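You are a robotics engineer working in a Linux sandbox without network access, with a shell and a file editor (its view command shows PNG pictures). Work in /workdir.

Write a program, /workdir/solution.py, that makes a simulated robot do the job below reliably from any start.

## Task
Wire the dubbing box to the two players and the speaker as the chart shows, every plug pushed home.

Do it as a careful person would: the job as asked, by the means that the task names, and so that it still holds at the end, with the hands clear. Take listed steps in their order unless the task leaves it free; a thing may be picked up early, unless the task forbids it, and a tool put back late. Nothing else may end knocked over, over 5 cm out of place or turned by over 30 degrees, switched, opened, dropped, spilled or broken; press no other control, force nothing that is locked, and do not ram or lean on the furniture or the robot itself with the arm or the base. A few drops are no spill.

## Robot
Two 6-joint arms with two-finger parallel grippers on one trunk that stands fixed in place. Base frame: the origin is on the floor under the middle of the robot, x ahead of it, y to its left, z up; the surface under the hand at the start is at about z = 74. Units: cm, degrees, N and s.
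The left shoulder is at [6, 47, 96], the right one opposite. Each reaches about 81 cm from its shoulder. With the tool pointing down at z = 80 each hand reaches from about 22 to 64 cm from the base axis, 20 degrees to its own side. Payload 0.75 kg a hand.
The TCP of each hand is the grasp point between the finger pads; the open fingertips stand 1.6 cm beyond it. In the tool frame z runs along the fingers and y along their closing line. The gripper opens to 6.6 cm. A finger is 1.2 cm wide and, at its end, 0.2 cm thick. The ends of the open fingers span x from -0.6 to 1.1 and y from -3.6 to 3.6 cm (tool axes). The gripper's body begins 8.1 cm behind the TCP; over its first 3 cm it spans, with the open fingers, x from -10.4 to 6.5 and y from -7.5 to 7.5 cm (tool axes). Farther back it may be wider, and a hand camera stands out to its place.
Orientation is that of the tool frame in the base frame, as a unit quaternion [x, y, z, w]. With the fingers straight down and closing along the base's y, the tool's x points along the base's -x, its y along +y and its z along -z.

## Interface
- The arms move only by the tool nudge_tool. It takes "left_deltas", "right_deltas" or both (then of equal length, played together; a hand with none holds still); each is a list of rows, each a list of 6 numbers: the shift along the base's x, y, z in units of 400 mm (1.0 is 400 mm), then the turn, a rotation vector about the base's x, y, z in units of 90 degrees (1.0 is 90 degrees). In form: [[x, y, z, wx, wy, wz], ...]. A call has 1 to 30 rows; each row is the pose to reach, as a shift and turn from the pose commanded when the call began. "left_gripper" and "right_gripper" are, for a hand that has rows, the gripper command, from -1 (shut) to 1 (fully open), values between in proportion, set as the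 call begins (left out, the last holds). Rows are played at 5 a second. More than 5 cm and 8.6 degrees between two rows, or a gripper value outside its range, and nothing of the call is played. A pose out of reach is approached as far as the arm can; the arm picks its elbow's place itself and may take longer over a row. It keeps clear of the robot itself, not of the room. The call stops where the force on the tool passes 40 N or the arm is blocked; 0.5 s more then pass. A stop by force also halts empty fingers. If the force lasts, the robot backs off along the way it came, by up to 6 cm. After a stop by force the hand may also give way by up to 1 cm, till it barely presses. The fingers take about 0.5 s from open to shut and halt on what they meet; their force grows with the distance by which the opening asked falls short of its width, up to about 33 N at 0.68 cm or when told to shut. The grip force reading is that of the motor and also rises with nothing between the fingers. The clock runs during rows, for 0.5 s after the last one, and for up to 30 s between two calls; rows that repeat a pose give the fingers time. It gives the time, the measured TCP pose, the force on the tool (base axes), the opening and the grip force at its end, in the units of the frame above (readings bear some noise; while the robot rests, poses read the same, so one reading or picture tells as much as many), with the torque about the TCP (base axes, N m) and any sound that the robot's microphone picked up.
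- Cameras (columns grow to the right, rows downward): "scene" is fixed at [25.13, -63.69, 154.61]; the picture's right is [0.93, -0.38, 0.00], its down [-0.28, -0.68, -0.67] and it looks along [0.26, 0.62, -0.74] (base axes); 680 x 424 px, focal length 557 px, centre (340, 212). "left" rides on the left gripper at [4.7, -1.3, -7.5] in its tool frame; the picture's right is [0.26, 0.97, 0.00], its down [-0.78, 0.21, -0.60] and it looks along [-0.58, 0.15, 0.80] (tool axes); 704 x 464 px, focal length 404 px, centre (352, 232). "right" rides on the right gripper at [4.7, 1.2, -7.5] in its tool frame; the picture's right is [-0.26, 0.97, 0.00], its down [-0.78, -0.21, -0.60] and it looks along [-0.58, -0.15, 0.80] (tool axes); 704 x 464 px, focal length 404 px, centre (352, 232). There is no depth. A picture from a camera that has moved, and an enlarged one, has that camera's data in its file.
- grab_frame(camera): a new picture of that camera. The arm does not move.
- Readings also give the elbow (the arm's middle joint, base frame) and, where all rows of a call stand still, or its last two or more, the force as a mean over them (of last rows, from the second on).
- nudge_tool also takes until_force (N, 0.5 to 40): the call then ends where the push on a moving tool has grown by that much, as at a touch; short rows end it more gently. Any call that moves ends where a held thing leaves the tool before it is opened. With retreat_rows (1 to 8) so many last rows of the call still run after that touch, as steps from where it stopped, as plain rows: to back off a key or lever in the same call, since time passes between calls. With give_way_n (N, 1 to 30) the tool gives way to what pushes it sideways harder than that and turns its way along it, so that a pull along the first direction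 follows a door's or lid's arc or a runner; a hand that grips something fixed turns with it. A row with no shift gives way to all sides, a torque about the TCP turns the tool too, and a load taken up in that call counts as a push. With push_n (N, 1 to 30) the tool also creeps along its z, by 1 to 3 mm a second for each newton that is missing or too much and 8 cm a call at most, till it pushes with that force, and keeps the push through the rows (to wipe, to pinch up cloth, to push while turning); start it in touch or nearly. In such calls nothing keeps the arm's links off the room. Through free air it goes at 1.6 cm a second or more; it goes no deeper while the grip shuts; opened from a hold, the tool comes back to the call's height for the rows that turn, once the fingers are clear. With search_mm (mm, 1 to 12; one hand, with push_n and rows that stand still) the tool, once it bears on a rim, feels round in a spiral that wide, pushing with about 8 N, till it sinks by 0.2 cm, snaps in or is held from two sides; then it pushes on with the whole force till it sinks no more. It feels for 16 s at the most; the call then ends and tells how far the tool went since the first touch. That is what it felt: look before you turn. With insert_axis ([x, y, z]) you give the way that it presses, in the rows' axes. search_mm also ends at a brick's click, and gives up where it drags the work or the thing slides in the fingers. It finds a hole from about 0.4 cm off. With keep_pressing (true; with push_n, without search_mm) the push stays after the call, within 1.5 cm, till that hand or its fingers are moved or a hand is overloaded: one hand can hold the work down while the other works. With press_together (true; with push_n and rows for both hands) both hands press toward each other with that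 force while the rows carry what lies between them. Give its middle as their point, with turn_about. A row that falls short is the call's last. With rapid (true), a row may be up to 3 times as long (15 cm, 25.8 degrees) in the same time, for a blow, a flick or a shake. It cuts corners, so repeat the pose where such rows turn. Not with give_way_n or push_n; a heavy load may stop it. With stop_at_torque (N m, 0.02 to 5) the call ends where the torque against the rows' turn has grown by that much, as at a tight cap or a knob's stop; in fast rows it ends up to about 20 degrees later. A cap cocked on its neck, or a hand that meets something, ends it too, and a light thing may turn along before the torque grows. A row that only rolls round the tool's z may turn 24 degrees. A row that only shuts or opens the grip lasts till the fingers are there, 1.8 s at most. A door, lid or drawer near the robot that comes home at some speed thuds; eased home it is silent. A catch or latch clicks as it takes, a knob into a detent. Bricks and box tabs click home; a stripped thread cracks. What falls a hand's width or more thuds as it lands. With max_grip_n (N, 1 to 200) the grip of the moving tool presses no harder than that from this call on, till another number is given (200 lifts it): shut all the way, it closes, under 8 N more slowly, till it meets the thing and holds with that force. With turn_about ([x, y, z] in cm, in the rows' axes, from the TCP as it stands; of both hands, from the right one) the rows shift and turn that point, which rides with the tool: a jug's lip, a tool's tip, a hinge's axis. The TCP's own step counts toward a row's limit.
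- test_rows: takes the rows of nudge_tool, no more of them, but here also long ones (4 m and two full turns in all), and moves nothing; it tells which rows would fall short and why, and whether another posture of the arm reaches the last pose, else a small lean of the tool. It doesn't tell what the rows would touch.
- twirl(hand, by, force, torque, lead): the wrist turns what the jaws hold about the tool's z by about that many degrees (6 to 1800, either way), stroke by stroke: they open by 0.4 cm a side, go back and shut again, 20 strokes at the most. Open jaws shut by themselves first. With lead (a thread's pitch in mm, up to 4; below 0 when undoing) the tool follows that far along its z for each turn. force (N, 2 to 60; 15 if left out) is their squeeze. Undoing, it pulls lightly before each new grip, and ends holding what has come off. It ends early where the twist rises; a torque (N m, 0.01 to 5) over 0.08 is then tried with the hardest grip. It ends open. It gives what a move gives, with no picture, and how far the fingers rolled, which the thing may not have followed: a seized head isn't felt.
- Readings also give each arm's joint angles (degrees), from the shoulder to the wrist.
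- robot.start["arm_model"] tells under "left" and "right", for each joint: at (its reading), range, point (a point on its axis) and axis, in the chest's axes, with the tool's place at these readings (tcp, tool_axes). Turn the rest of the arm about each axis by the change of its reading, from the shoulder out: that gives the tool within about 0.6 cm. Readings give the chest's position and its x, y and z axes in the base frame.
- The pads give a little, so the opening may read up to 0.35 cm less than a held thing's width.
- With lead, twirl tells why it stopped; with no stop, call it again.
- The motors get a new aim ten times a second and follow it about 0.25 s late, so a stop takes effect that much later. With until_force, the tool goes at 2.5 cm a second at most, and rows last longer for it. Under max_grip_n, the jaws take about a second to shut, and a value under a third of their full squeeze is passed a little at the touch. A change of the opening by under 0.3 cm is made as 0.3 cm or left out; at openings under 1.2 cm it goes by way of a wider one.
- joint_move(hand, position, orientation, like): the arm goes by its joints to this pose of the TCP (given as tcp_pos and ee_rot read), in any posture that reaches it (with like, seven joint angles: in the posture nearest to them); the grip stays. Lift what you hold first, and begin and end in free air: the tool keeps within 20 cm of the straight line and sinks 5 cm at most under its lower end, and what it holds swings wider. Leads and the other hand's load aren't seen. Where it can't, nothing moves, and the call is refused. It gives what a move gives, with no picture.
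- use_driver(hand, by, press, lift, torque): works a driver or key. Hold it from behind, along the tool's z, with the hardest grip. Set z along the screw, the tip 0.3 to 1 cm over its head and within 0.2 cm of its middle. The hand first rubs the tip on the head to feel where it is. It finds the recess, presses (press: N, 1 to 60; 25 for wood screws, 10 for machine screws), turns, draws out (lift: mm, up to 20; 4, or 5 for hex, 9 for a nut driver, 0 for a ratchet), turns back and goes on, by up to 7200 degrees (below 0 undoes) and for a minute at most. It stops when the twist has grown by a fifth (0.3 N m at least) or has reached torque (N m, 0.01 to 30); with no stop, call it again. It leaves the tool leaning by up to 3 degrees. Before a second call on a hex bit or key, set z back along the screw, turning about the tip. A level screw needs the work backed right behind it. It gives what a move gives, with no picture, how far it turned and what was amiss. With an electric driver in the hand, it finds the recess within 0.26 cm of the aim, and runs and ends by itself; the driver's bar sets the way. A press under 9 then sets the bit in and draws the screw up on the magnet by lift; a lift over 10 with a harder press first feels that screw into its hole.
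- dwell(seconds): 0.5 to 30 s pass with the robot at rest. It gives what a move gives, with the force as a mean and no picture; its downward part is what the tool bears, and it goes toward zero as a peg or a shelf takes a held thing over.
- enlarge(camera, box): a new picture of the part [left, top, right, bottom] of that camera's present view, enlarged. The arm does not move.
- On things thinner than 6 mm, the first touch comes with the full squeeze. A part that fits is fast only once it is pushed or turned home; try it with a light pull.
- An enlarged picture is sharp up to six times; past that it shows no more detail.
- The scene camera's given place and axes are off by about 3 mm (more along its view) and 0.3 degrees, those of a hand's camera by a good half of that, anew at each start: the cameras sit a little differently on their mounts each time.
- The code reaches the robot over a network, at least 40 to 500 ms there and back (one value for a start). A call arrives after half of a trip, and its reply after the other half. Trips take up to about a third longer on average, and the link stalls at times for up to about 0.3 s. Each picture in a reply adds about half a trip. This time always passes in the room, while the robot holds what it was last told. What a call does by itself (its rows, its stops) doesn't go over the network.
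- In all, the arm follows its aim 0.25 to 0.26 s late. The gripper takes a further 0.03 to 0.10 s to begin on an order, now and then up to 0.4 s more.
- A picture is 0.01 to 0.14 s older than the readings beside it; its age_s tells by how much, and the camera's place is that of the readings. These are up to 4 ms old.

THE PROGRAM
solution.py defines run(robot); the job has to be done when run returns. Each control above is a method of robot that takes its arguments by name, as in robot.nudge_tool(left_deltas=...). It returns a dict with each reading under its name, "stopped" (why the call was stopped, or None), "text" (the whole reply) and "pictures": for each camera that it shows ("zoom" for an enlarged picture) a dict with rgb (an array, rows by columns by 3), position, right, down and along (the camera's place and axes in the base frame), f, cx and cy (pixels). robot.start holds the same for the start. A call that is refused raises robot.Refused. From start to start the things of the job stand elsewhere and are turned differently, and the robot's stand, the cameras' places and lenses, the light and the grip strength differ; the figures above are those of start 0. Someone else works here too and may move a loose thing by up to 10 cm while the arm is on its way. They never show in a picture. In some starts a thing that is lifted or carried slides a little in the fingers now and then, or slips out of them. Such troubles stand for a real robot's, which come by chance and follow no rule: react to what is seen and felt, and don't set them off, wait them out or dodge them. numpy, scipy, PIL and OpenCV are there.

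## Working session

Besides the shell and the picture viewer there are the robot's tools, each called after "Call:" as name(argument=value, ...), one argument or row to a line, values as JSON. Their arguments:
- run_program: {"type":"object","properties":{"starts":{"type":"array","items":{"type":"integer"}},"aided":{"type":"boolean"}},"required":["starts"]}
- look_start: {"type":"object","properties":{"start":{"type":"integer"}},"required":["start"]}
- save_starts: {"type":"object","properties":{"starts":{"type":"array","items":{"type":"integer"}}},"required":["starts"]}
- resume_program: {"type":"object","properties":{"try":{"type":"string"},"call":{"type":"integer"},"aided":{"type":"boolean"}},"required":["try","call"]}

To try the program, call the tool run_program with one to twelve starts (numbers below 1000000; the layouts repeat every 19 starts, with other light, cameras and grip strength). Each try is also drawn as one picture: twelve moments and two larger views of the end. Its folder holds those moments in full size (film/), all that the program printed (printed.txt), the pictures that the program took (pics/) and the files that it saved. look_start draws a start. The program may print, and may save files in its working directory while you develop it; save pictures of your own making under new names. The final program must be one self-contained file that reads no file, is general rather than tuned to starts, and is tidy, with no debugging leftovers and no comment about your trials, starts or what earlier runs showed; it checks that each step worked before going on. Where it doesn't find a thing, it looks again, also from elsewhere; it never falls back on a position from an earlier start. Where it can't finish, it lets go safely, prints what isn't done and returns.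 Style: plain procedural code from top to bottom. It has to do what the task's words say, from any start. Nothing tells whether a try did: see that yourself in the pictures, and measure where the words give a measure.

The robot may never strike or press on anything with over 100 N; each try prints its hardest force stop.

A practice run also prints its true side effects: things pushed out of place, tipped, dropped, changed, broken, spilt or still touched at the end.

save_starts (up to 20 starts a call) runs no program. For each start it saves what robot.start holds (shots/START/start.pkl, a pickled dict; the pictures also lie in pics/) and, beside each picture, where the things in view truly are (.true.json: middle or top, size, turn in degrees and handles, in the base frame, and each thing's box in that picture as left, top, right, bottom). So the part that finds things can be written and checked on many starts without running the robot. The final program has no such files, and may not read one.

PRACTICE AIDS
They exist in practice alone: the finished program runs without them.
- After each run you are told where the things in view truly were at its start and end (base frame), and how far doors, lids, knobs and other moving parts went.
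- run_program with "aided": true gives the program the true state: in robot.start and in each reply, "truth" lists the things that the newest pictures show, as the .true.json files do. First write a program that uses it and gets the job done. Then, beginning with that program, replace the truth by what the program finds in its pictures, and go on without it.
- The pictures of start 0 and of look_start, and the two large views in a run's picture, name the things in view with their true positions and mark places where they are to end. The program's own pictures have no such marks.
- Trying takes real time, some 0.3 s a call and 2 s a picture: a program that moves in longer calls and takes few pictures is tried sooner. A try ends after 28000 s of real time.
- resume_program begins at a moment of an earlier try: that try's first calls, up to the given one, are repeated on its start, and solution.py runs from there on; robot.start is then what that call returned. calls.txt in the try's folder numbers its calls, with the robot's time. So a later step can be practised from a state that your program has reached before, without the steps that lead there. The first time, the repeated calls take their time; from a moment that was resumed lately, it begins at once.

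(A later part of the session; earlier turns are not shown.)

```bash
cd /workdir && cat src/p1_arm.py src/p2_sockets.py
```

```text
from itertools import product

import cv2
import numpy as np
from scipy import ndimage
from scipy.optimize import least_squares
from scipy.spatial.transform import Rotation

HANDS = ("left", "right")
SIDE = {"left": 1, "right": -1}
UP = np.array([0.0, 0.0, 1.0])

# The arm: lengths in cm, joint limits in the angles that forward() takes.
UPPER_ARM, FOREARM, HAND_LENGTH = 30.58, 30.0, 19.97
JOINT_LOW = np.radians([-120, -80, 29, -125, 14, -168])
JOINT_HIGH = np.radians([120, 79, 155, 125, 117, 168])
FULL_OPENING = 6.6
PLAY = np.radians([0.25, 0.57, 0.33, 0.03, 0.03, 0.1])          # by so much friction holds each joint back
STIFFNESS = 100 * np.degrees([2.4, 2.6, 4.0, 0.4, 1.2, 0.4])    # N cm for each radian


# ---------------------------------------------------------------- geometry

def unit(v):
    v = np.asarray(v, float)
    return v / np.linalg.norm(v, axis=-1, keepdims=True)


def turn_matrix(vector):
    return Rotation.from_rotvec(vector).as_matrix()


def turn_vector(matrix):
    return Rotation.from_matrix(matrix).as_rotvec()


def about(axis, angle):
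    """Rotation matrices about the x (0), y (1) or z (2) axis."""
    angle = np.asarray(angle, float)
    i, j = (axis + 1) % 3, (axis + 2) % 3
    m = np.zeros(angle.shape + (3, 3))
    m[..., axis, axis] = 1
    m[..., i, i] = m[..., j, j] = np.cos(angle)
    m[..., j, i] = np.sin(angle)
    m[..., i, j] = -np.sin(angle)
    return m


def wrap(angle):
    return (angle + np.pi) % (2 * np.pi) - np.pi


def level(heading):
    return np.stack([np.cos(heading), np.sin(heading), np.zeros_like(heading)], -1)


def bearing(direction):
    return np.arctan2(direction[1], direction[0])


def tool_frame(heading, lean, roll=0.0):
    """Tool axes over a level line: the fingers lean forward along it and are rolled about it."""
    return about(2, heading) @ about(0, roll) @ about(1, np.pi - lean)


def forward(arm, q):
    """TCP and tool axes for joint angles (any number of postures at once)."""
    upper = about(2, q[..., 0]) @ about(1, q[..., 1])
    fore = upper @ about(1, q[..., 2])
    tool = fore @ about(2, q[..., 3]) @ about(1, q[..., 4]) @ about(2, q[..., 5])
    reach = UPPER_ARM * upper[..., 2] + FOREARM * fore[..., 2] + HAND_LENGTH * tool[..., 2]
    return arm["shoulder"] + reach, tool


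def inverse(arm, p, axes, near=None):
    """Joint angles for a tool pose; out of reach, those of the stretched arm."""
    wrist = p - HAND_LENGTH * axes[:, 2] - arm["shoulder"]
    out = np.hypot(wrist[0], wrist[1])
    span = np.clip(np.hypot(out, wrist[2]), 1.0, UPPER_ARM + FOREARM - 1e-6)
    swing = np.arctan2(wrist[1], wrist[0])
    lift = np.arctan2(out, wrist[2]) - np.arccos((UPPER_ARM**2 + span**2 - FOREARM**2) / (2 * UPPER_ARM * span))
    bend = np.arccos((span**2 - UPPER_ARM**2 - FOREARM**2) / (2 * UPPER_ARM * FOREARM))
    m = (about(2, swing) @ about(1, lift + bend)).T @ axes
    q = np.array([swing, lift, bend, np.arctan2(m[1, 2], m[0, 2]),
                  np.arccos(np.clip(m[2, 2], -1, 1)), np.arctan2(m[2, 1], -m[2, 0])])
    if near is not None:
        flipped = np.r_[q[:3], wrap(q[3] + np.pi), -q[4], wrap(q[5] + np.pi)]
        if np.abs(flipped - near).sum() < np.abs(q - near).sum():
            return flipped
    return q


def jacobian(arm, q, point=(0, 0, 0)):
    """Shift (cm) and turn of a point of the tool for each radian of each joint."""
    p, axes = forward(arm, q + 1e-5 * np.vstack([np.zeros(6), np.eye(6)]))
    p = p + axes @ np.asarray(point, float)
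    return np.hstack([p[1:] - p[0], turn_vector(axes[1:] @ axes[0].T)]).T / 1e-5


# ---------------------------------------------------------------- arms and cameras

def camera_axes(picture):
    axes = np.stack([picture["right"], picture["down"], picture["along"]], 1)
    return Rotation.from_matrix(axes).as_matrix()


def new_arm(robot, hand):
    """All that is known about one arm. Its joint and camera errors are measured later."""
    model, picture = robot.start["arm_model"][hand], robot.start["pictures"][hand]
    chest = np.array(robot.start["chest position"])
    tool = Rotation.from_matrix(np.array(model["tool_axes"]).T).as_matrix()
    arm = {"robot": robot, "hand": hand, "side": SIDE[hand], "shoulder": chest + model["point"][1],
           "eye": tool.T @ (picture["position"] - chest - model["tcp"]),
           "eye_axes": tool.T @ camera_axes(picture), "error": np.zeros(12),
           "f": picture["f"], "size": np.array(picture["rgb"].shape[1::-1]),
           "load": np.zeros(6), "held": None, "parked": False}
    take_readings(arm, robot.start)
    arm["aim"] = arm["read"]
    return arm


def take_readings(arm, reply):
    hand = arm["hand"]
    read = np.array(reply[hand + "_joint angles"])[[0, 1, 3, 4, 5, 6]]
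    rough = np.radians(read * [-arm["side"], 1, 1, -arm["side"], 1, -arm["side"]])
    axes = Rotation.from_quat(reply[hand + "_ee_rot"]).as_matrix()
    arm["read"] = inverse(arm, np.array(reply[hand + "_tcp_pos"]), axes, rough)
    arm["force"] = np.array(reply.get(hand + "_mean force", reply[hand + "_force"]))
    arm["torque"] = np.array(reply[hand + "_torque"])
    arm["opening"] = reply[hand + "_opening"]
    arm["stopped"] = reply["stopped"]
    arm["told"] = reply["text"]


def joints(arm):
    return arm["read"] + arm["error"][:6]


def tool_pose(arm):
    return forward(arm, joints(arm))


def eye_pose(arm, read, error):
    """Where the hand's camera truly is at these joint readings."""
    p, axes = forward(arm, read + error[:6])
    return p + axes @ (arm["eye"] + error[6:9]), axes @ turn_matrix(error[9:]) @ arm["eye_axes"]


def place_view(view):
    arm = view["arm"]
    view["at"], view["axes"] = eye_pose(arm, view["read"], arm["error"])
    view["tool"] = forward(arm, view["read"] + arm["error"][:6])
    return view


def make_view(arm, picture):
    axes = camera_axes(picture) @ arm["eye_axes"].T
    read = inverse(arm, picture["position"] - axes @ arm["eye"], axes, arm["read"])
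    return place_view({"arm": arm, "read": read, "rgb": picture["rgb"], "f": picture["f"], "opening": arm["opening"],
                       "centre": np.array([picture["cx"], picture["cy"]]) - 0.5})


def look(arm):
    return make_view(arm, arm["robot"].grab_frame(camera=arm["hand"])["pictures"][arm["hand"]])


def look_enlarged(arm, spot, times):
    """An enlarged picture of what lies round a spot."""
    at, axes = eye_pose(arm, arm["read"], arm["error"])
    half = arm["size"] / (2 * times)
    pixel = project({"at": at, "axes": axes, "f": arm["f"], "centre": arm["size"] / 2}, spot)
    pixel = np.clip(pixel, half, arm["size"] - half)
    box = [int(round(edge)) for edge in np.r_[pixel - half, pixel + half]]
    return make_view(arm, arm["robot"].enlarge(camera=arm["hand"], box=box)["pictures"]["zoom"])


def project(view, points):
    local = (np.asarray(points) - view["at"]) @ view["axes"]
    return view["centre"] + view["f"] * local[..., :2] / np.maximum(local[..., 2:], 0.05)


def sample(image, pixels):
    """The image's values at fractional pixels; zero outside it."""
    flat = np.clip(pixels, -9, 9999).reshape(pixels.shape[0], -1, 2).astype(np.float32)
    return cv2.remap(image, flat, None, cv2.INTER_LINEAR).reshape(pixels.shape[:-1] + image.shape[2:])


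# ---------------------------------------------------------------- moving

def drive(arm, aims, opening=None, touching=False, **options):
    """Send the motors' aim through these joint angles, and keep track of how far the joints trail it."""
    hand, before = arm["hand"], arm["read"]
    p, axes = forward(arm, np.vstack([arm["aim"], aims]))
    rows = np.hstack([(p[1:] - p[0]) / 40, turn_vector(axes[1:] @ axes[0].T) / (np.pi / 2)])
    options[hand + "_deltas"] = rows.round(7).tolist()
    if opening is not None:
        options[hand + "_gripper"] = float(np.clip(2 * opening / FULL_OPENING - 1, -1, 1))
    take_readings(arm, arm["robot"].nudge_tool(**options))
    moved, lag = arm["read"] - before, aims[-1] - arm["read"]
    notes = [l for l in arm["told"].split("\n") if not l.startswith(("left", "right", "chest", "clock", "stops so"))]  #DBG
    if notes: D("   !!", hand, notes, tool_pose(arm)[0])  #DBG
    if arm["stopped"]:
        lag = arm["load"] = np.zeros(6)
    elif not touching:
        sliding = np.clip(moved / np.radians(0.15), -1, 1) ** 3
        expected = sliding * PLAY + (1 - np.abs(sliding)) * np.clip(lag, -PLAY, PLAY)
        trust = 0.6 - 0.25 * np.abs(sliding) + np.abs(moved).max() / np.radians(40)
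        lag += np.minimum(trust, 1) * (expected - lag)
    arm["aim"] = arm["read"] + lag
    return not arm["stopped"]


def grip(arm, opening):
    return drive(arm, [arm["aim"]] * 2, opening, touching=True)


def follow(arm, postures, load=None, **options):
    """Move through true postures, the first being the present one, leading each joint by its friction.

    load is the further lead that makes the tool press on something; it changes evenly along the way."""
    lead = np.clip((arm["aim"] - arm["load"] - arm["read"]) / PLAY, -1, 1)
    loads = np.linspace(arm["load"], np.zeros(6) if load is None else load, len(postures))
    aims = [arm["aim"]]
    for before, q, pressing in zip(postures, postures[1:], loads[1:]):
        lead = np.clip(lead + (q - before) / np.radians(0.025), -1, 1)
        aim = q - arm["error"][:6] + lead * PLAY + pressing
        p, axes = forward(arm, np.array([aims[-1], aim]))
        length = max(np.linalg.norm(p[1] - p[0]) / 4.7, np.linalg.norm(turn_vector(axes[1] @ axes[0].T)) / 0.14)
        aims += list(np.linspace(aims[-1], aim, int(length) + 2)[1:])
    aims, arm["load"] = aims[1:] + aims[-1:], loads[-1]
    return all(drive(arm, aims[first:first + 30], touching=load is not None or first + 30 < len(aims), **options)
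               for first in range(0, len(aims), 30))


def move(arm, *poses, step=2.0, **options):
    """Move the tool along straight lines through the poses."""
    postures = [joints(arm)]
    p, axes = tool_pose(arm)
    for goal, goal_axes in poses:
        shift, turn = goal - p, turn_vector(goal_axes @ axes.T)
        count = int(max(np.linalg.norm(shift) / step, np.linalg.norm(turn) / np.radians(6))) + 1
        for part in np.arange(1, count + 1) / count:
            postures.append(inverse(arm, p + part * shift, turn_matrix(part * turn) @ axes, postures[-1]))
        p, axes = goal, goal_axes
    return follow(arm, postures, **options)


def shift_tool(arm, shift, **options):
    p, axes = tool_pose(arm)
    return move(arm, (p + shift, axes), **options)


def lead_for(arm, point, force):
    """How far the motors' aim must lead the joints for a point of the tool to press with this force."""
    return force @ jacobian(arm, joints(arm), point)[:3] / STIFFNESS

# ---------------------------------------------------------------- sockets and calibration

# The sockets from left to right: name, unit, place on its panel (cm to the left), light or dark collar.
SOCKETS = [("speaker INPUT", 0, 0.0, 1), ("tape LEFT", 1, 2.25, -1), ("tape RIGHT", 1, -2.25, -1)]
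SOCKETS += [("port %d" % (k + 1), 2, 10.0 - 4 * k, 1) for k in range(6)]
SOCKETS += [("video VIDEO", 3, 4.5, 1), ("video LEFT", 3, 0.0, 1), ("video RIGHT", 3, -4.5, 1)]
SOCKET_NAME = [s[0] for s in SOCKETS]
SOCKET_UNIT, SOCKET_PLACE, SOCKET_SHADE = (np.array([s[k] for s in SOCKETS]) for k in (1, 2, 3))
UNIT_PLACE = np.array([38.0, 20.3, 0.0, -24.5])     # roughly, when the units stand side by side
UNIT_LEFT = np.array([6.5, 13.3, 13.5, 9.6])        # the panels' ends, from the middle of their sockets
UNIT_RIGHT = np.array([-3.5, -5.8, -13.5, -20.4])
UNIT_HEIGHT = np.array([17.0, 11.0, 9.0, 10.5])
COLLAR_RADIUS = 0.85
SOCKET_HEIGHT = 4.0
ERROR_SPREAD = np.r_[np.radians([1.2, 0.8, 0.8, 3.5, 2.0, 2.0]), [0.15] * 3, np.radians([0.2] * 3)]
SPOKES = np.stack([np.cos(np.arange(36) * np.pi / 18), np.sin(np.arange(36) * np.pi / 18)], 1)


def fit_ellipse(points):
    """Middle, half axes (as columns) and relative roughness of the ellipse through the points."""
    middle, size, angle = cv2.fitEllipse(points.astype(np.float32))
    shape = about(2, np.radians(angle))[:2, :2] * np.maximum(np.nan_to_num(size), 0.1) / 2
    radii = np.linalg.norm((points - middle) @ np.linalg.inv(shape).T, axis=1)
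    return np.array(middle), shape, radii.std()


def refine_collar(grey, middle, shape, shade):
    """The exact outline of a roughly known collar, or None if it is no collar."""
    steps = np.linspace(0.7, 1.3, 37)
    profile = shade * sample(grey, middle + steps[:, None, None] * (SPOKES @ shape.T))
    inner, outer = np.median(profile[:3]), np.median(profile[-3:])
    contrast = inner - outer
    if contrast < max(10, (0.2 if shade > 0 else 0.38) * max(abs(inner), abs(outer))):
        return None
    drop = np.maximum(profile[:-1] - profile[1:], 0) ** 2 + 1e-9
    edge = (steps[1:] + steps[:-1]) / 2 @ drop / drop.sum(0)
    middle, shape, rough = fit_ellipse(middle + edge[:, None] * (SPOKES @ shape.T))
    hole, collar = sample(grey, middle + np.array([0.05, 0.65])[:, None, None] * (SPOKES @ shape.T))
    if not rough < 0.025 or collar.std() > 0.15 * contrast:
        return None
    if shade > 0 and collar.mean() - hole.mean() < 0.25 * contrast:
        return None
    return {"pixel": middle, "shape": shape, "shade": shade}


def find_collars(view):
    """The round collars of the empty sockets in a picture, with their places in the camera's frame."""
    grey = cv2.GaussianBlur(view["rgb"].astype(np.float32).mean(2), (0, 0), 0.7)
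    found = []
    for threshold in np.geomspace(20, 235, 26):
        for shade in (1, -1):
            mask = (shade * grey > shade * threshold).astype(np.uint8)
            outlines, tree = cv2.findContours(mask, cv2.RETR_CCOMP, cv2.CHAIN_APPROX_NONE)
            for outline, links in zip(outlines, tree[0] if outlines else []):
                if links[3] >= 0 or not 20 <= len(outline) <= 700:
                    continue
                middle, shape, rough = fit_ellipse(outline[:, 0])
                small, large = np.sort(np.linalg.norm(shape, axis=0))
                if small < max(3, 0.3 * large) or not rough * small < 0.35 + 0.024 * small:
                    continue
                if any(np.linalg.norm(middle - c["pixel"]) < 3 and c["shade"] == shade
                       and 0.7 < large / np.linalg.norm(c["shape"], axis=0).max() < 1.4 for c in found):
                    continue
                collar = refine_collar(grey, middle, shape * (1 + 0.5 / large), shade)
                if collar:
                    found.append(collar)
    for collar in found:
        ray = np.r_[(collar["pixel"] - view["centre"]) / view["f"], 1]
        across = (np.eye(3) - np.outer(unit(ray), unit(ray)))[:, :2] @ collar["shape"] / view["f"]
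        collar["local"] = ray * COLLAR_RADIUS / np.linalg.norm(across, 2)
    return found


def name_collars(views, table):
    """Decide which socket each collar in the views is, and return the sockets' rough places.

    A beam search over the views; each guess carries a linear estimate of both arms' joint errors, of the
    row of units (place, slant, stretch, height) and of each unit's own shift and turn."""
    along = UNIT_PLACE[SOCKET_UNIT] + SOCKET_PLACE
    design = np.zeros((len(SOCKETS), 3, 29))
    design[:, :, 12:15] = np.eye(3)
    design[:, 0, 15] = design[:, 1, 16] = along
    for k, owner in enumerate(SOCKET_UNIT):
        design[k, :2, 17 + 2 * owner:19 + 2 * owner] = np.eye(2)
        design[k, 0, 25 + owner] = SOCKET_PLACE[k]
    mean = np.r_[np.zeros(12), 55, 0, table + SOCKET_HEIGHT, 0, 1, np.zeros(12)]
    spread = np.r_[ERROR_SPREAD[:6], ERROR_SPREAD[:6], 15, 25, 1.5, 0.25, 0.015, [3.5] * 2, [2.0, 1.0] * 3, [0.2] * 4]
    beam = [(0.0, mean, np.diag(spread**2), [])]
    unexplained = 14.0
    for view in views:
        arm, seen = view["arm"], []
        for collar in view["collars"]:
            collar["socket"] = None
            ray = view["axes"] @ collar["local"]
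            point = view["at"] + ray
            if abs(point[2] - table - SOCKET_HEIGHT) < 6 and np.linalg.norm(ray) < 52 and 30 < point[0] < 78:
                moved = np.zeros((3, 29))
                first = 6 * HANDS.index(arm["hand"])
                local = (point - view["tool"][0]) @ view["tool"][1]
                moved[:, first:first + 6] = jacobian(arm, view["read"] + arm["error"][:6], local)[:3]
                point = point - moved[:, first:first + 6] @ arm["error"][:6]
                seen.append((collar, point, design - moved, 0.3**2 * np.eye(3) + 0.04**2 * np.outer(ray, ray)))
        for collar, point, model, noise in sorted(seen, key=lambda s: s[0]["local"][2]):
            grown = []
            for cost, mean, cov, names in beam:
                grown.append((cost + unexplained, mean, cov, names))
                miss = point - model @ mean
                doubt = model @ cov @ model.transpose(0, 2, 1) + noise
                odds = np.einsum("ki,kij,kj->k", miss, np.linalg.inv(doubt), miss)
                width = np.log(np.linalg.det(doubt) / np.linalg.det(noise))
                for k in np.flatnonzero((odds < unexplained) & (SOCKET_SHADE == collar["shade"])):
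                    gain = cov @ model[k].T @ np.linalg.inv(doubt[k])
                    grown.append((cost + odds[k] + 0.5 * width[k], mean + gain @ miss[k],
                                  cov - gain @ doubt[k] @ gain.T, names + [(collar, k)]))
            beam = sorted(grown, key=lambda guess: guess[0])[:80]
    for collar, k in beam[0][3]:
        collar["socket"] = k
    return design @ beam[0][1]


def socket_places(units, height):
    """The sockets' places for units given as rows of x, y and the heading into the panel."""
    x, y, heading = units[SOCKET_UNIT].T
    return np.stack([x - SOCKET_PLACE * np.sin(heading), y + SOCKET_PLACE * np.cos(heading),
                     np.full(len(SOCKETS), height)], 1)


def collar_misfit(eyes, eye_axes, rays, places, headings):
    """Cast the collars' outlines onto their panels: the offset, radius and ovalness of each, over its range."""
    normal = np.stack([np.cos(headings), np.sin(headings), 0 * headings], 1)
    rays = np.einsum("nij,nkj->nki", eye_axes, rays)
    depth = np.einsum("ni,ni->n", places - eyes, normal)[:, None] / np.einsum("nki,ni->nk", rays, normal)
    hits = (eyes - places)[:, None] + rays * depth[..., None]
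    flat = np.einsum("nki,ni->nk", hits, np.cross(UP, normal)) + 1j * hits[..., 2]
    middle = flat.mean(1, keepdims=True)
    for _ in range(2):
        radius = np.abs(flat - middle)
        spoke = (flat - middle) / radius
        excess = radius - radius.mean(1, keepdims=True)
        middle = middle + 2 * (excess * spoke).mean(1, keepdims=True)
    oval = 2 * (excess * spoke**2).mean(1)
    parts = [middle[:, 0].real, middle[:, 0].imag, radius.mean(1) - COLLAR_RADIUS, oval.real, oval.imag]
    return np.stack(parts, 1) / np.linalg.norm(places - eyes, axis=1)[:, None]


def outline_rays(view, collar):
    pixels = collar["pixel"] + SPOKES[::3] @ collar["shape"].T
    return np.c_[(pixels - view["centre"]) / view["f"], np.ones(len(pixels))]


def calibrate(cell):
    """Fit the arms' errors and the units' places to all collars seen so far."""
    arms, views = list(cell["arms"].values()), cell["views"]
    rough = name_collars(views, cell["table"])
    seen = [(view, c) for arm in arms for view in views if view["arm"] is arm
            for c in view["collars"] if c["socket"] is not None]
    if len(seen) < 8:
        return False
    which = np.array([c["socket"] for _, c in seen])
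    rays = np.array([outline_rays(view, c) for view, c in seen])
    reads = [np.array([view["read"] for view, _ in seen if view["arm"] is arm]).reshape(-1, 6) for arm in arms]
    heading = np.arctan2(rough[-1, 0] - rough[0, 0], rough[0, 1] - rough[-1, 1])
    units = np.array([np.r_[rough[SOCKET_UNIT == k, :2].mean(0), heading] for k in range(4)])

    def unpack(x):
        return x[:24].reshape(2, 12) * ERROR_SPREAD, units + x[24:36].reshape(4, 3) * [2, 2, 0.15], rough[0, 2] + x[36]

    def misfit(x):
        errors, placed, height = unpack(x)
        eyes, eye_axes = (np.concatenate(part) for part in zip(*map(eye_pose, arms, reads, errors)))
        off = collar_misfit(eyes, eye_axes, rays, socket_places(placed, height)[which], placed[SOCKET_UNIT[which], 2])
        return np.r_[(off / [6e-4, 6e-4, 1e-3, 4e-4, 4e-4]).ravel(), x]

    first = np.r_[np.ravel([arm["error"] / ERROR_SPREAD for arm in arms]), np.zeros(13)]
    fit = least_squares(misfit, first, loss="soft_l1", f_scale=5, max_nfev=25)
    fit = least_squares(misfit, fit.x, loss="cauchy", f_scale=4, max_nfev=25)
    errors, cell["units"], height = unpack(fit.x)
    cell["table"] = height - SOCKET_HEIGHT
    cell["sockets"] = socket_places(cell["units"], height)
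    for arm, error in zip(arms, errors):
        arm["error"] = error
    for view in views:
        place_view(view)
    good = np.abs(fit.fun[:5 * len(seen)].reshape(-1, 5)).max(1) < 5
    cell["sightings"] = np.bincount(which[good], minlength=len(SOCKETS))
    cell["fit"] = (fit.fun[:5 * len(seen)].reshape(-1, 5), good, np.array([np.linalg.norm(c["local"]) for _, c in seen]), which)  #DBG
    return good.mean() > 0.85


def clearance(cell, points):
    """How far in front of the nearest panel the points are; negative behind the panels."""
    offset = np.asarray(points)[..., None, :2] - cell["units"][:, :2]
    cos, sin = np.cos(cell["units"][:, 2]), np.sin(cell["units"][:, 2])
    before = -offset[..., 0] * cos - offset[..., 1] * sin
    along = offset[..., 1] * cos - offset[..., 0] * sin
    beside = np.maximum(np.maximum(along - UNIT_LEFT, UNIT_RIGHT - along), 0)
    return np.where(beside > 0, np.hypot(np.maximum(before, 0), beside), before).min(-1)



def measure_collar(view, place, heading, shade, reach=0.8):
    """The exact place of a collar near the given one, and how much of its rim was seen."""
    grey = cv2.GaussianBlur(view["rgb"].astype(np.float32).mean(2), (0, 0), 0.5 + view["f"] / 1200)
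    plane, grain = about(2, heading)[:, 1:].T, 0.025
    ticks = np.arange(-round((reach + 1.0) / grain), round((reach + 1.0) / grain) + 1) * grain
    flat = np.stack(np.meshgrid(ticks, ticks), -1)
    patch = cv2.GaussianBlur(shade * np.log(sample(grey, project(view, place + flat @ plane)) + 12), (0, 0), 1.6)
    slope = np.stack(np.gradient(patch)[::-1], -1)
    slope /= np.linalg.norm(slope, axis=-1, keepdims=True) + 0.015
    middle = slice(len(ticks) // 2 - 40, len(ticks) // 2 + 41)
    radius = np.linalg.norm(flat[middle, middle], axis=-1, keepdims=True) + 1e-9
    ring = np.exp(-((radius - COLLAR_RADIUS) / 0.03) ** 2)
    votes = cv2.matchTemplate(slope, np.float32(-flat[middle, middle] / radius * ring / ring.sum()), cv2.TM_CCORR)
    circle = np.r_[ticks[40 + np.array(cv2.minMaxLoc(votes)[3])], COLLAR_RADIUS]
    angles = np.arange(90) * np.pi / 45
    spokes = np.stack([np.cos(angles), np.sin(angles)], 1)
    design = np.c_[spokes, np.ones(len(spokes))]
    steps = np.linspace(-0.12, 0.12, 33)
    for width in (0.06, 0.03, 0.02, 0.015):
        points = place + (circle[:2] + (circle[2] + steps)[:, None, None] * spokes) @ plane
        profile = sample(grey, project(view, points))
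        drop = np.maximum(shade * (profile[:-2] - profile[2:]), 0) ** 2 + 1e-9
        off = steps[1:-1] @ drop / drop.sum(0)
        contrast = shade * np.log((profile[:8].mean(0) + 8) / (profile[-8:].mean(0) + 8))
        weight = (contrast > 0.2) / (1 + (off / width) ** 2) ** 2
        circle += np.linalg.solve((design.T * weight) @ design + 0.1 * np.eye(3), (design.T * weight) @ off)
    seen = np.mean((contrast > 0.2) & (np.abs(off) < 0.02))
    return view["at"] + (place + circle[:2] @ plane - view["at"]) * COLLAR_RADIUS / circle[2], seen
```

```bash
cd /workdir && cat src/p3_plugs.py src/p4_room.py
```

```text
# ---------------------------------------------------------------- seeing plugs

HUES = {"red": (3.5, 0.65), "orange": (24, 0.74), "yellow": (47, 0.67), "green": (127, 0.42), "blue": (221, 0.59)}
COLOURS = list(HUES) + ["white"]

# A plug along its axis, from its middle (cm): sleeve, body, pin.
SLEEVE_END, BODY_REAR, BODY_FRONT, PIN_TIP = -2.5, -1.5, 1.1, 2.5
BODY_RADIUS, CORD_RADIUS = 0.65, 0.2


def white_balance(views):
    """A camera's colour cast, taken from the grey surfaces that it has seen."""
    pixels = np.concatenate([view["rgb"][:200:4, ::4].reshape(-1, 3) for view in views]).astype(np.float32)
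    pixels = pixels[(pixels.min(1) > 40) & (pixels.min(1) > 0.7 * pixels.max(1))]
    return np.median(pixels / pixels.mean(1, keepdims=True), 0)


def colour_signal(view, colour):
    """How much of a lead's colour each pixel holds, and the pixel's brightness."""
    rgb = cv2.GaussianBlur(view["rgb"].astype(np.float32), (0, 0), 0.9) / view["arm"]["cast"]
    grey = rgb.mean(2)
    if colour == "white":
        return np.maximum(2 * rgb.min(2) - grey, 0), grey
    pure = cv2.cvtColor(np.float32([[[*HUES[colour], 1]]]), cv2.COLOR_HSV2RGB)[0, 0]
    tint = pure / pure.mean() - 1
    amount = rgb @ (tint / (tint @ tint))
    stray = np.abs(rgb @ (np.cross(tint, unit(np.ones(3))) / (tint @ tint)).astype(np.float32))
    allowed = (0.6 if colour in ("green", "blue") else 0.18) * np.abs(amount) + 2
    return np.maximum(amount, 0) * np.clip(2.5 - 2 * stray / allowed, 0, 1), grey


def colour_share(view, colour, signal, grey, scale):
    """From 0 to 1, how surely each pixel shows the lead, at a scale of so many pixels to the cm."""
    if colour != "white":
        return np.clip((signal / (grey + 6) - 0.3) / 0.35, 0, 1)
    width = int(2.0 * scale) | 1
    ground = cv2.morphologyEx(grey, cv2.MORPH_OPEN, np.ones((width, width), np.uint8))
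    return np.clip((signal / (ground + 4) - 1.05) / 0.25, 0, 1) * (signal > 0.75 * grey)


def pixel_rays(view, pixels):
    rays = np.concatenate([(pixels - view["centre"]) / view["f"], np.ones(pixels.shape[:-1] + (1,))], -1)
    return rays @ view["axes"].T


def plug_outline(middle, axis, eye):
    """Points on a plug's outline as seen from the eye, with tangents, outward directions and which are in sight."""
    ahead = (eye - middle) @ axis
    near = eye - middle - ahead * axis
    height = max(np.linalg.norm(near), 1.0)
    near = unit(near)
    side = np.cross(axis, near)
    rows = []
    for sign in (1, -1):
        rows += [(s, BODY_RADIUS, sign * np.arccos(BODY_RADIUS / height), 0, 0) for s in np.linspace(-1.3, 0.85, 12)]
        graze = np.arccos(np.clip((0.42 + 0.15 * (ahead - BODY_REAR)) / height, -0.9, 0.9))
        rows += [(s, 0.42 + 0.15 * (s - BODY_REAR), sign * graze, 0.15, 0) for s in np.linspace(-2.42, -1.7, 5)]
        rows += [(BODY_FRONT, 0.6, sign * (a if ahead < BODY_FRONT else np.pi - a), 0, 1)
                 for a in np.linspace(0.1, 1.1, 6)]
        rows += [(-1.46, 0.62, sign * (a if ahead > BODY_REAR else np.pi - a), 0, -1) for a in (0.9, 1.05, 1.2)]
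    s, radius, angle, slope, end = np.array(rows).T[..., None]
    spoke = np.cos(angle) * near + np.sin(angle) * side
    tangents = np.where(end == 0, axis + slope * spoke, np.cross(axis, spoke))
    hidden = (slope > 0) & (s > BODY_REAR - 0.1 - 0.5 * abs(ahead - BODY_REAR) / height)
    return middle + s * axis + radius * spoke, tangents, np.where(end == 0, spoke, end * axis), ~hidden[:, 0]


def outline_edges(view, signal, colour, middle, axis, reach):
    """Search up to reach cm across the expected outline for the plug's true edge."""
    points, tangents, outward, usable = plug_outline(middle, axis, view["at"])
    pixels = project(view, points)
    normals = unit((project(view, points + 0.01 * tangents) - pixels) @ [[0, 1], [-1, 0]] + 1e-12)
    normals *= np.sign(np.sum(normals * (project(view, points + 0.01 * outward) - pixels), 1, keepdims=True) + 1e-12)
    scale = view["f"] / max((middle - view["at"]) @ view["axes"][:, 2], 1.0)
    half = max(1.5, 0.035 * scale)
    steps = np.arange(-np.ceil(2 * reach * scale) - 2, np.ceil(2 * reach * scale) + 3) / 2
    inside, outside = (sample(signal, pixels[:, None] + (steps + d)[:, None] * normals[:, None]) for d in (-half, half))
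    fall = (inside - outside) / (np.percentile(inside, 80, axis=1, keepdims=True) + 6)
    strength = fall if colour == "white" else fall * np.clip(1.4 - outside / (inside + 1e-3), 0, 1)
    best = np.argmax(strength * (1 - 0.3 * (steps / steps[-1]) ** 2), 1)
    peak = fall[np.arange(len(best)), best]
    weight = np.maximum(fall - 0.5 * peak[:, None], 0) * (np.abs(steps - steps[best, None]) < 2 * half) + 1e-9
    found = pixels + (weight @ steps / weight.sum(1))[:, None] * normals
    usable &= np.all((pixels > 4) & (pixels < np.array(signal.shape[::-1]) - 5), 1)
    if view["opening"] < 1.7:
        x, y, z = ((points - view["tool"][0]) @ view["tool"][1]).T
        covered = (x < 1.0) & ((x > -0.55) | (y * view["arm"]["eye"][1] > 0))
        usable &= ~(covered & (np.abs(y) > view["opening"] / 2 - 0.15) & (z < 3.5))
    return found, normals, usable, peak > (0.07 if colour == "white" else 0.2), scale


def fit_plug(sights, colour, middle, axis, prior, reaches=(0.3, 0.2, 0.12, 0.08)):
    """Fit a plug's pose to its outline in (view, signal) pairs; prior(middle, axis) gives further misfits."""
    for reach in reaches:
        edges = [outline_edges(view, signal, colour, middle, axis, reach) for view, signal in sights]
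        across = np.linalg.svd(axis[None])[2][1:]

        def misfit(x):
            moved, turned = middle + x[:3], unit(axis + x[3:] @ across)
            parts = []
            for (view, _), (found, normals, usable, strong, scale) in zip(sights, edges):
                off = np.sum((project(view, plug_outline(moved, turned, view["at"])[0]) - found) * normals, 1)
                parts.append(off[usable & strong] / (0.5 + 0.012 * scale))
            return np.concatenate(parts), np.asarray(prior(moved, turned), float)

        x = np.zeros(5)
        off, belief = misfit(x)
        start = np.r_[off, belief]
        slopes = np.array([np.concatenate(misfit(1e-4 * e)) - start for e in np.eye(5)]).T / 1e-4
        for width in (8, 4, 2.5, 2, 2):
            now = start + slopes @ x
            weight = np.r_[1 / (1 + (now[:len(off)] / width) ** 2) ** 2, np.ones(len(belief))]
            firmness = (slopes.T * weight) @ slopes + np.diag([4, 4, 4, 10, 10])
            x = -np.linalg.solve(firmness, (slopes.T * weight) @ start)
        off = misfit(x)[0]
        middle, axis = middle + x[:3], unit(axis + x[3:] @ across)
    in_sight = sum(e[2].sum() for e in edges)
    return {"colour": colour, "middle": middle, "axis": axis, "sights": sights,
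            "match": np.sum(np.abs(off) < 2.2) / max(in_sight, 25)}


def lying_pattern(view, spots, headings):
    """Pixels that should, and should not, show the lead if a plug lay at these spots with these headings."""
    axis = level(headings)
    sight = unit(view["at"] - spots)
    side = unit(np.cross(axis, sight))
    slant = np.abs(np.sum(axis * sight, -1))
    rim = BODY_RADIUS * slant / np.sqrt(1 - slant**2)
    marks = [(s, t, 0, 1.0) for s in (-1.25, -0.55, 0.15, 0.85) for t in (-0.45, 0, 0.45)]
    marks += [(-1.9, 0, 0, 1.5), (-2.35, 0, 0, 1.5), (-2.9, 0, 0, 1.5)]
    marks += [(s, t, 0, -0.8) for s in (-1.25, -0.55, 0.15, 0.85) for t in (-0.9, 0.9)]
    marks += [(1.35, t, 1, -1.5) for t in (-0.4, 0, 0.4)] + [(-1.95, t, -0.6, -1.5) for t in (-0.58, 0.58)]
    s, t, extra, weight = np.array(marks).T
    points = spots[:, None] + (s + extra * rim[:, None])[..., None] * axis[:, None] + t[:, None] * side[:, None]
    return project(view, points), weight / weight[weight > 0].sum()


def fit_lying(cell, sights, colour, middle, axis):
    """Fit a plug that lies flat on the table or, where that fits badly, one that is propped up."""
    height = cell["table"] + BODY_RADIUS
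    flat = fit_plug(sights, colour, middle, axis, lambda m, a: [(m[2] - height) / 0.2, a[2] / 0.06])
    if flat["match"] > 0.85:
        return flat
    propped = fit_plug(sights, colour, flat["middle"], flat["axis"], lambda m, a: [m[2] - height - 0.5, a[2] / 0.3])
    return propped if propped["match"] > flat["match"] + 0.1 and propped["middle"][2] > height else flat


def find_lying(cell, view, colour):
    """The plugs of one colour that lie on the table in a picture, the surest first."""
    signal, grey = colour_signal(view, colour)
    height = view["at"][2] - cell["table"] - BODY_RADIUS
    share = colour_share(view, colour, signal, grey, view["f"] / max(height, 7.0))
    thick = cv2.distanceTransform(cv2.medianBlur((share > 0.5).astype(np.uint8), 3), cv2.DIST_L2, 5)
    rows, columns = np.nonzero((thick > 2) & (thick >= cv2.dilate(thick, np.ones((5, 5)))))
    rays = pixel_rays(view, np.stack([columns, rows], 1))
    depth = height / np.maximum(-rays[:, 2], 1e-3)
    radius = thick[rows, columns] * depth / view["f"]
    spots = view["at"] + depth[:, None] * rays
    likely = (radius > 0.34) & (radius < 1.4) & (unit(rays)[:, 2] < -0.5) & (clearance(cell, spots) > 0)
    grid = np.meshgrid(np.radians(np.arange(0, 360, 10)), np.linspace(-1, 1.25, 10), [-0.25, 0, 0.25])
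    headings, along, aside = (g.ravel() for g in grid)
    shifts = (about(2, headings) @ np.stack([along, aside, 0 * along], 1)[..., None])[..., 0]
    tried, guesses = [], []
    for spot in spots[likely][np.argsort(np.abs(radius[likely] - BODY_RADIUS))]:
        if len(tried) < 60 and all(np.linalg.norm(spot - other) > 0.7 for other in tried):
            tried.append(spot)
            pixels, weight = lying_pattern(view, spot + shifts, headings)
            scores = sample(share, pixels) @ weight
            best = np.argmax(scores)
            guesses.append((scores[best], spot + shifts[best], level(headings[best])))
    plugs = []
    for score, middle, axis in sorted(guesses, key=lambda guess: -guess[0])[:10]:
        if score > 0.5 and all(np.linalg.norm(middle - plug["guess"]) > 1.1 for plug in plugs):
            plug = dict(fit_lying(cell, [(view, signal)], colour, middle, axis), guess=middle)
            plug["sureness"] = (plug["match"] + score) / 2
            if plug["sureness"] > 0.6 and all(np.linalg.norm(plug["middle"] - p["middle"]) > 1.1 for p in plugs):
                plugs.append(plug)
    return sorted(plugs, key=lambda plug: -plug["sureness"])


def lead_mask(view, scale):
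    """Where a picture shows any of the leads."""
    signal, grey = colour_signal(view, "white")
    return np.maximum(colour_share(view, "white", signal, grey, scale), (grey - signal) / (grey + 12) > 0.3)


def clutter(view, mask, spot, axis, near):
    """How much of the places where the fingertips would come down beside a spot is taken by leads."""
    along, aside = np.meshgrid(np.linspace(-0.5, 0.5, 7), np.outer([1, -1], near + np.linspace(0, 0.5, 4)))
    points = spot + along[..., None] * axis + aside[..., None] * unit(np.cross(axis, view["at"] - spot))
    return sample(mask, project(view, points)).mean()


def trace_cord(cell, view, plug):
    """Points along a lying plug's cord, a centimetre apart, as far as the picture shows it."""
    signal, grey = colour_signal(view, plug["colour"])
    share = colour_share(view, plug["colour"], signal, grey, view["f"] / (view["at"][2] - cell["table"]))
    share = cv2.GaussianBlur(share, (0, 0), 1.5)
    kinks, bends = (g.ravel() for g in np.meshgrid(np.linspace(-0.45, 0.45, 19), np.linspace(-0.35, 0.35, 11)))
    turns = kinks[:, None] + bends[:, None] * np.arange(14) / 4
    heading = bearing(-plug["axis"])
    points = [np.r_[(plug["middle"] + SLEEVE_END * plug["axis"])[:2], cell["table"] + CORD_RADIUS + 0.1]]
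    while len(points) < 45:
        arcs = points[-1] + np.cumsum(level(heading + turns), 1) / 4
        scores = sample(share, project(view, arcs)).mean(1) - 0.3 * np.abs(kinks) - 0.3 * np.abs(bends)
        best = np.argmax(scores)
        if scores[best] < 0.25:
            break
        points.append(arcs[best, 3])
        heading += turns[best, 3]
    return np.array(points)


def measure_held(arm):
    """Look at the plug in the fingers and note how it sits there. False if it is not there."""
    held = arm["held"]
    p, axes = tool_pose(arm)
    view = look_enlarged(arm, p + axes @ held["middle"], 1.7)
    p, axes = view["tool"]
    sights = [(view, colour_signal(view, held["colour"])[0])]

    def prior(middle, axis):
        return np.r_[((middle - p) @ axes - held["middle"] * [1, 0, 1]) / [0.6, 0.2, 0.4],
                     (axis @ axes - held["axis"] * [1, 0, 1]) / [0.25, 0.02, 0.25]]

    best = {"match": 0}
    for slide, tilt in product((0, 0.6, -0.6), (0, 0.25, -0.25)):
        if best["match"] < 0.9:
            plug = fit_plug(sights, held["colour"], p + axes @ (held["middle"] + slide * held["axis"]),
                            axes @ about(1, tilt) @ held["axis"], prior, (0.4, 0.3, 0.2, 0.12, 0.08, 0.06))
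            best = max(plug, best, key=lambda fit: fit["match"])
    arm["held"] = dict(held, middle=(best["middle"] - p) @ axes, axis=best["axis"] @ axes)
    D("  held", arm["held"]["middle"], "lean", np.degrees(lean_of(arm["held"])), "skew", arm["held"]["axis"][1], "match", best["match"], "open", arm["opening"])  #DBG
    return best["match"] > 0.6


# ---------------------------------------------------------------- finding room to move

# The hand's outline: parts made of rectangular sections (z, least x, most x, half width) in the tool frame.
FINGERS = np.array([[1.6, -0.3, 0.8, 0.25], [0, -0.9, 1.4, 1.1], [-3, -2.1, 2.5, 2.4], [-5.3, -2.8, 3.1, 2.9]])
HAND_PARTS = [[[-7.3, -2.5, 3.2, 7.6], [-9.8, -2.5, 3.2, 7.6]],
              [[-6.6, 4.0, 5.6, 2.6], [-9.0, 4.0, 6.5, 2.6]],
              [[-9.2, -10.4, -10.0, 2.3], [-10.7, -11.1, -6.4, 2.3], [-11.6, -11.5, 2.5, 2.5], [-13.4, -8.0, 3.0, 3.0]],
              [[-15.0, -3.8, 3.8, 3.8], [-23.0, -3.8, 3.8, 3.8]]]
PLATFORM_FRONT, PLATFORM_TOP = 17.3, 83.6           # the slab on which the arms stand
GRIP_POINT = np.array([0.25, 0.0, 1.1])             # where a plug's axis passes between the fingertips
CRUISE_HEIGHT = 8.0


def hand_points(opening):
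    points = []
    for part in [FINGERS + [0, 0, 0, opening / 2]] + HAND_PARTS:
        for first, last in zip(part, part[1:]):
            for z, low, high, half in np.linspace(first, last, 4):
                for y in np.linspace(-half, half, int(half) + 2):
                    points += [(low, y, z), (high, y, z)]
                points += [((low + high) / 2, half, z), ((low + high) / 2, -half, z)]
    return np.array(points)


def outside(*gaps):
    """Distance from a block, given the distances from its faces; negative inside it."""
    gaps = np.array(np.broadcast_arrays(*gaps))
    return np.linalg.norm(np.maximum(gaps, 0), axis=0) + np.minimum(gaps.max(0), 0)


def room_from_robot(arm, points):
    out = np.linalg.norm(points[..., :2] - arm["shoulder"][:2], axis=-1)
    above = points[..., 2] - PLATFORM_TOP
    return np.min([outside(points[..., 0] - PLATFORM_FRONT, above), outside(out - 11, above - 4), out - 8.5], 0)


def room_from_units(cell, points):
    """Distance of points from the units and from the plugs that sit in them."""
    gaps = []
    for owner, (x, y, heading) in enumerate(cell["units"]):
        into, along, up = np.moveaxis((points - [x, y, cell["table"]]) @ about(2, heading), -1, 0)
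        beside = np.maximum(along - UNIT_LEFT[owner], UNIT_RIGHT[owner] - along)
        gaps.append(outside(-into, beside, up - UNIT_HEIGHT[owner]))
        for k in cell["plugged"]:
            if SOCKET_UNIT[k] == owner:
                gaps.append(outside(-into - 3.5, np.hypot(along - SOCKET_PLACE[k], up - SOCKET_HEIGHT) - 0.55))
    return np.min(gaps, 0)


def room(cell, arm, postures, points):
    """The least distance of these points of the tool from anything solid, for each posture."""
    true, read = (p[..., None, :] + points @ np.swapaxes(axes, -1, -2)
                  for p, axes in (forward(arm, postures), forward(arm, postures - arm["error"][:6])))
    return np.min([room_from_units(cell, true), room_from_robot(arm, true), room_from_robot(arm, read)], (0, -1))


def awkwardness(cell, arm, p, axes, points=None, margin=0.4):
    """What speaks against a tool pose: a stretched arm, a straight wrist, little room. Infinite if it can't be had."""
    q = inverse(arm, p, axes)
    if np.any(q < JOINT_LOW) or np.any(q > JOINT_HIGH):
        return np.inf
    cost = np.sum(np.maximum(1 - np.minimum(q - JOINT_LOW, JOINT_HIGH - q) / np.radians([15, 5, 18, 15, 16, 15]), 0) ** 2)
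    if points is None:
        return 2 * cost
    spare = room(cell, arm, q, points) - margin
    return 2 * cost + 2 * max(1 - spare / 0.8, 0) ** 2 if spare > 0 else np.inf


def place_tcp(arm, postures, places):
    """Change the postures' three big joints so that the TCP comes to these places."""
    q = np.array(postures, float)
    for _ in range(8):
        p = forward(arm, q[:, None] + 1e-4 * np.eye(4, 6, -1))[0]
        slopes = (p[:, 1:] - p[:, :1]) / 1e-4
        step = np.linalg.solve(slopes @ slopes.transpose(0, 2, 1) + 4 * np.eye(3), slopes @ (places - p[:, 0])[..., None])
        q[:, :3] += np.clip(step[..., 0], -0.3, 0.3)
        q[:, 2] = np.maximum(q[:, 2], JOINT_LOW[2] - 0.1)
    return q


def route(arm, stops, step):
    """Postures from stop to stop: the TCP goes straight and the wrist's joints turn evenly."""
    path = [stops[0]]
    for first, last in zip(stops, stops[1:]):
        ends = forward(arm, np.array([first, last]))[0]
        count = int(np.ceil(max(np.linalg.norm(ends[1] - ends[0]) / step, np.abs(last - first).max() / 0.125) - 0.02))
        if count:
            path += list(place_tcp(arm, np.linspace(first, last, count + 1), np.linspace(*ends, count + 1))[1:])
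    return np.array(path + [stops[-1]] * (len(path) == 1))


def travel(cell, arm, p, axes, opening=None):
    """Bring the tool to a pose by a way that keeps clear of everything, with the other arm out of the way."""
    for other in cell["arms"].values():
        if other is not arm and not other["parked"] and not park(cell, other):
            return False
    arm["parked"] = False
    return go_round(cell, arm, p, axes, opening)


def go_round(cell, arm, p, axes, opening):
    ends = np.array([joints(arm), inverse(arm, p, axes)])
    places = forward(arm, ends)[0]
    points = hand_points(max(arm["opening"], opening or 0))
    if arm["held"]:
        points = np.vstack([points, arm["held"]["middle"] + PIN_TIP * arm["held"]["axis"]])
    at_ends = np.minimum(room(cell, arm, ends, points), 2.0) - 0.2
    cruise = cell["table"] + CRUISE_HEIGHT * (np.linalg.norm((places[1] - places[0])[:2]) > 7)
    ways = []
    for lift, back in sorted(product((0, 4, 8, 13, 20), (0, 3, 7, 12)), key=lambda way: 1.3 * way[0] + way[1]):
        via = places.copy()
        via[:, 2] = np.maximum(places[:, 2], cruise + lift)
        via[:, 0] += np.clip(middle_line(cell) - places[:, 0], -back, back)
        path = route(arm, [ends[0], *place_tcp(arm, ends, via), ends[1]], 2.5 if arm["held"] else 3.8)
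        gone = np.linalg.norm(forward(arm, path)[0][:, None] - places, axis=-1)
        wanted = np.minimum((at_ends + 0.15 * gone).min(1), 2.0)
        ways.append((np.min(room(cell, arm, path, points) - wanted), path))
        if ways[-1][0] > 0:
            break
    spare, path = max(ways, key=lambda way: way[0])
    if len(ways) > 1: D("   way", len(ways), lift, back, spare)  #DBG
    return spare > -1.5 and follow(arm, path, opening=opening)


def park(cell, arm):
    arm["parked"] = go_round(cell, arm, *parking_pose(arm), None)
    return arm["parked"]


def parking_pose(arm):
    return arm["shoulder"] + [22, -7 * arm["side"], 6], tool_frame(0, 0)


def middle_line(cell):
    """The x half way between the robot's platform and the units."""
    return (PLATFORM_FRONT + cell["units"][2, 0]) / 2


def vantage(cell, arm, spot, distance, heading, lean, opening):
    """The tool pose, as near as may be to the one described, from which the spot shows between the fingers."""
    points, sight = hand_points(opening), unit([0.6, 0, 2.0] - arm["eye"])
    changes = np.array(list(product((0, 25, -25, 50, -50, 90, -90, 135, -135, 180), (0, 12, -12, 24, -24, 36, 48),
                                    (0, 15, -15, 30, -30), (0, 3, 7))))
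    costs = np.abs(changes) @ [1 / 40, 1 / 20, 1 / 15, 1 / 5]
    for k in np.argsort(costs, kind="stable"):
        axes = tool_frame(*np.radians(changes[k, :3]) + [heading, lean, 0])
        eye = spot - (distance + changes[k, 3]) * axes @ sight
        p = eye - axes @ arm["eye"]
        if (axes @ sight)[2] < -0.6 and awkwardness(cell, arm, p, axes, points, 1.0) < 3:
            line = np.linspace(spot, eye, 12)[2:]
            if min(room_from_robot(arm, line).min(), room_from_units(cell, line).min()) > 0.3:
                return costs[k], p, axes
    return np.inf, None, None
```

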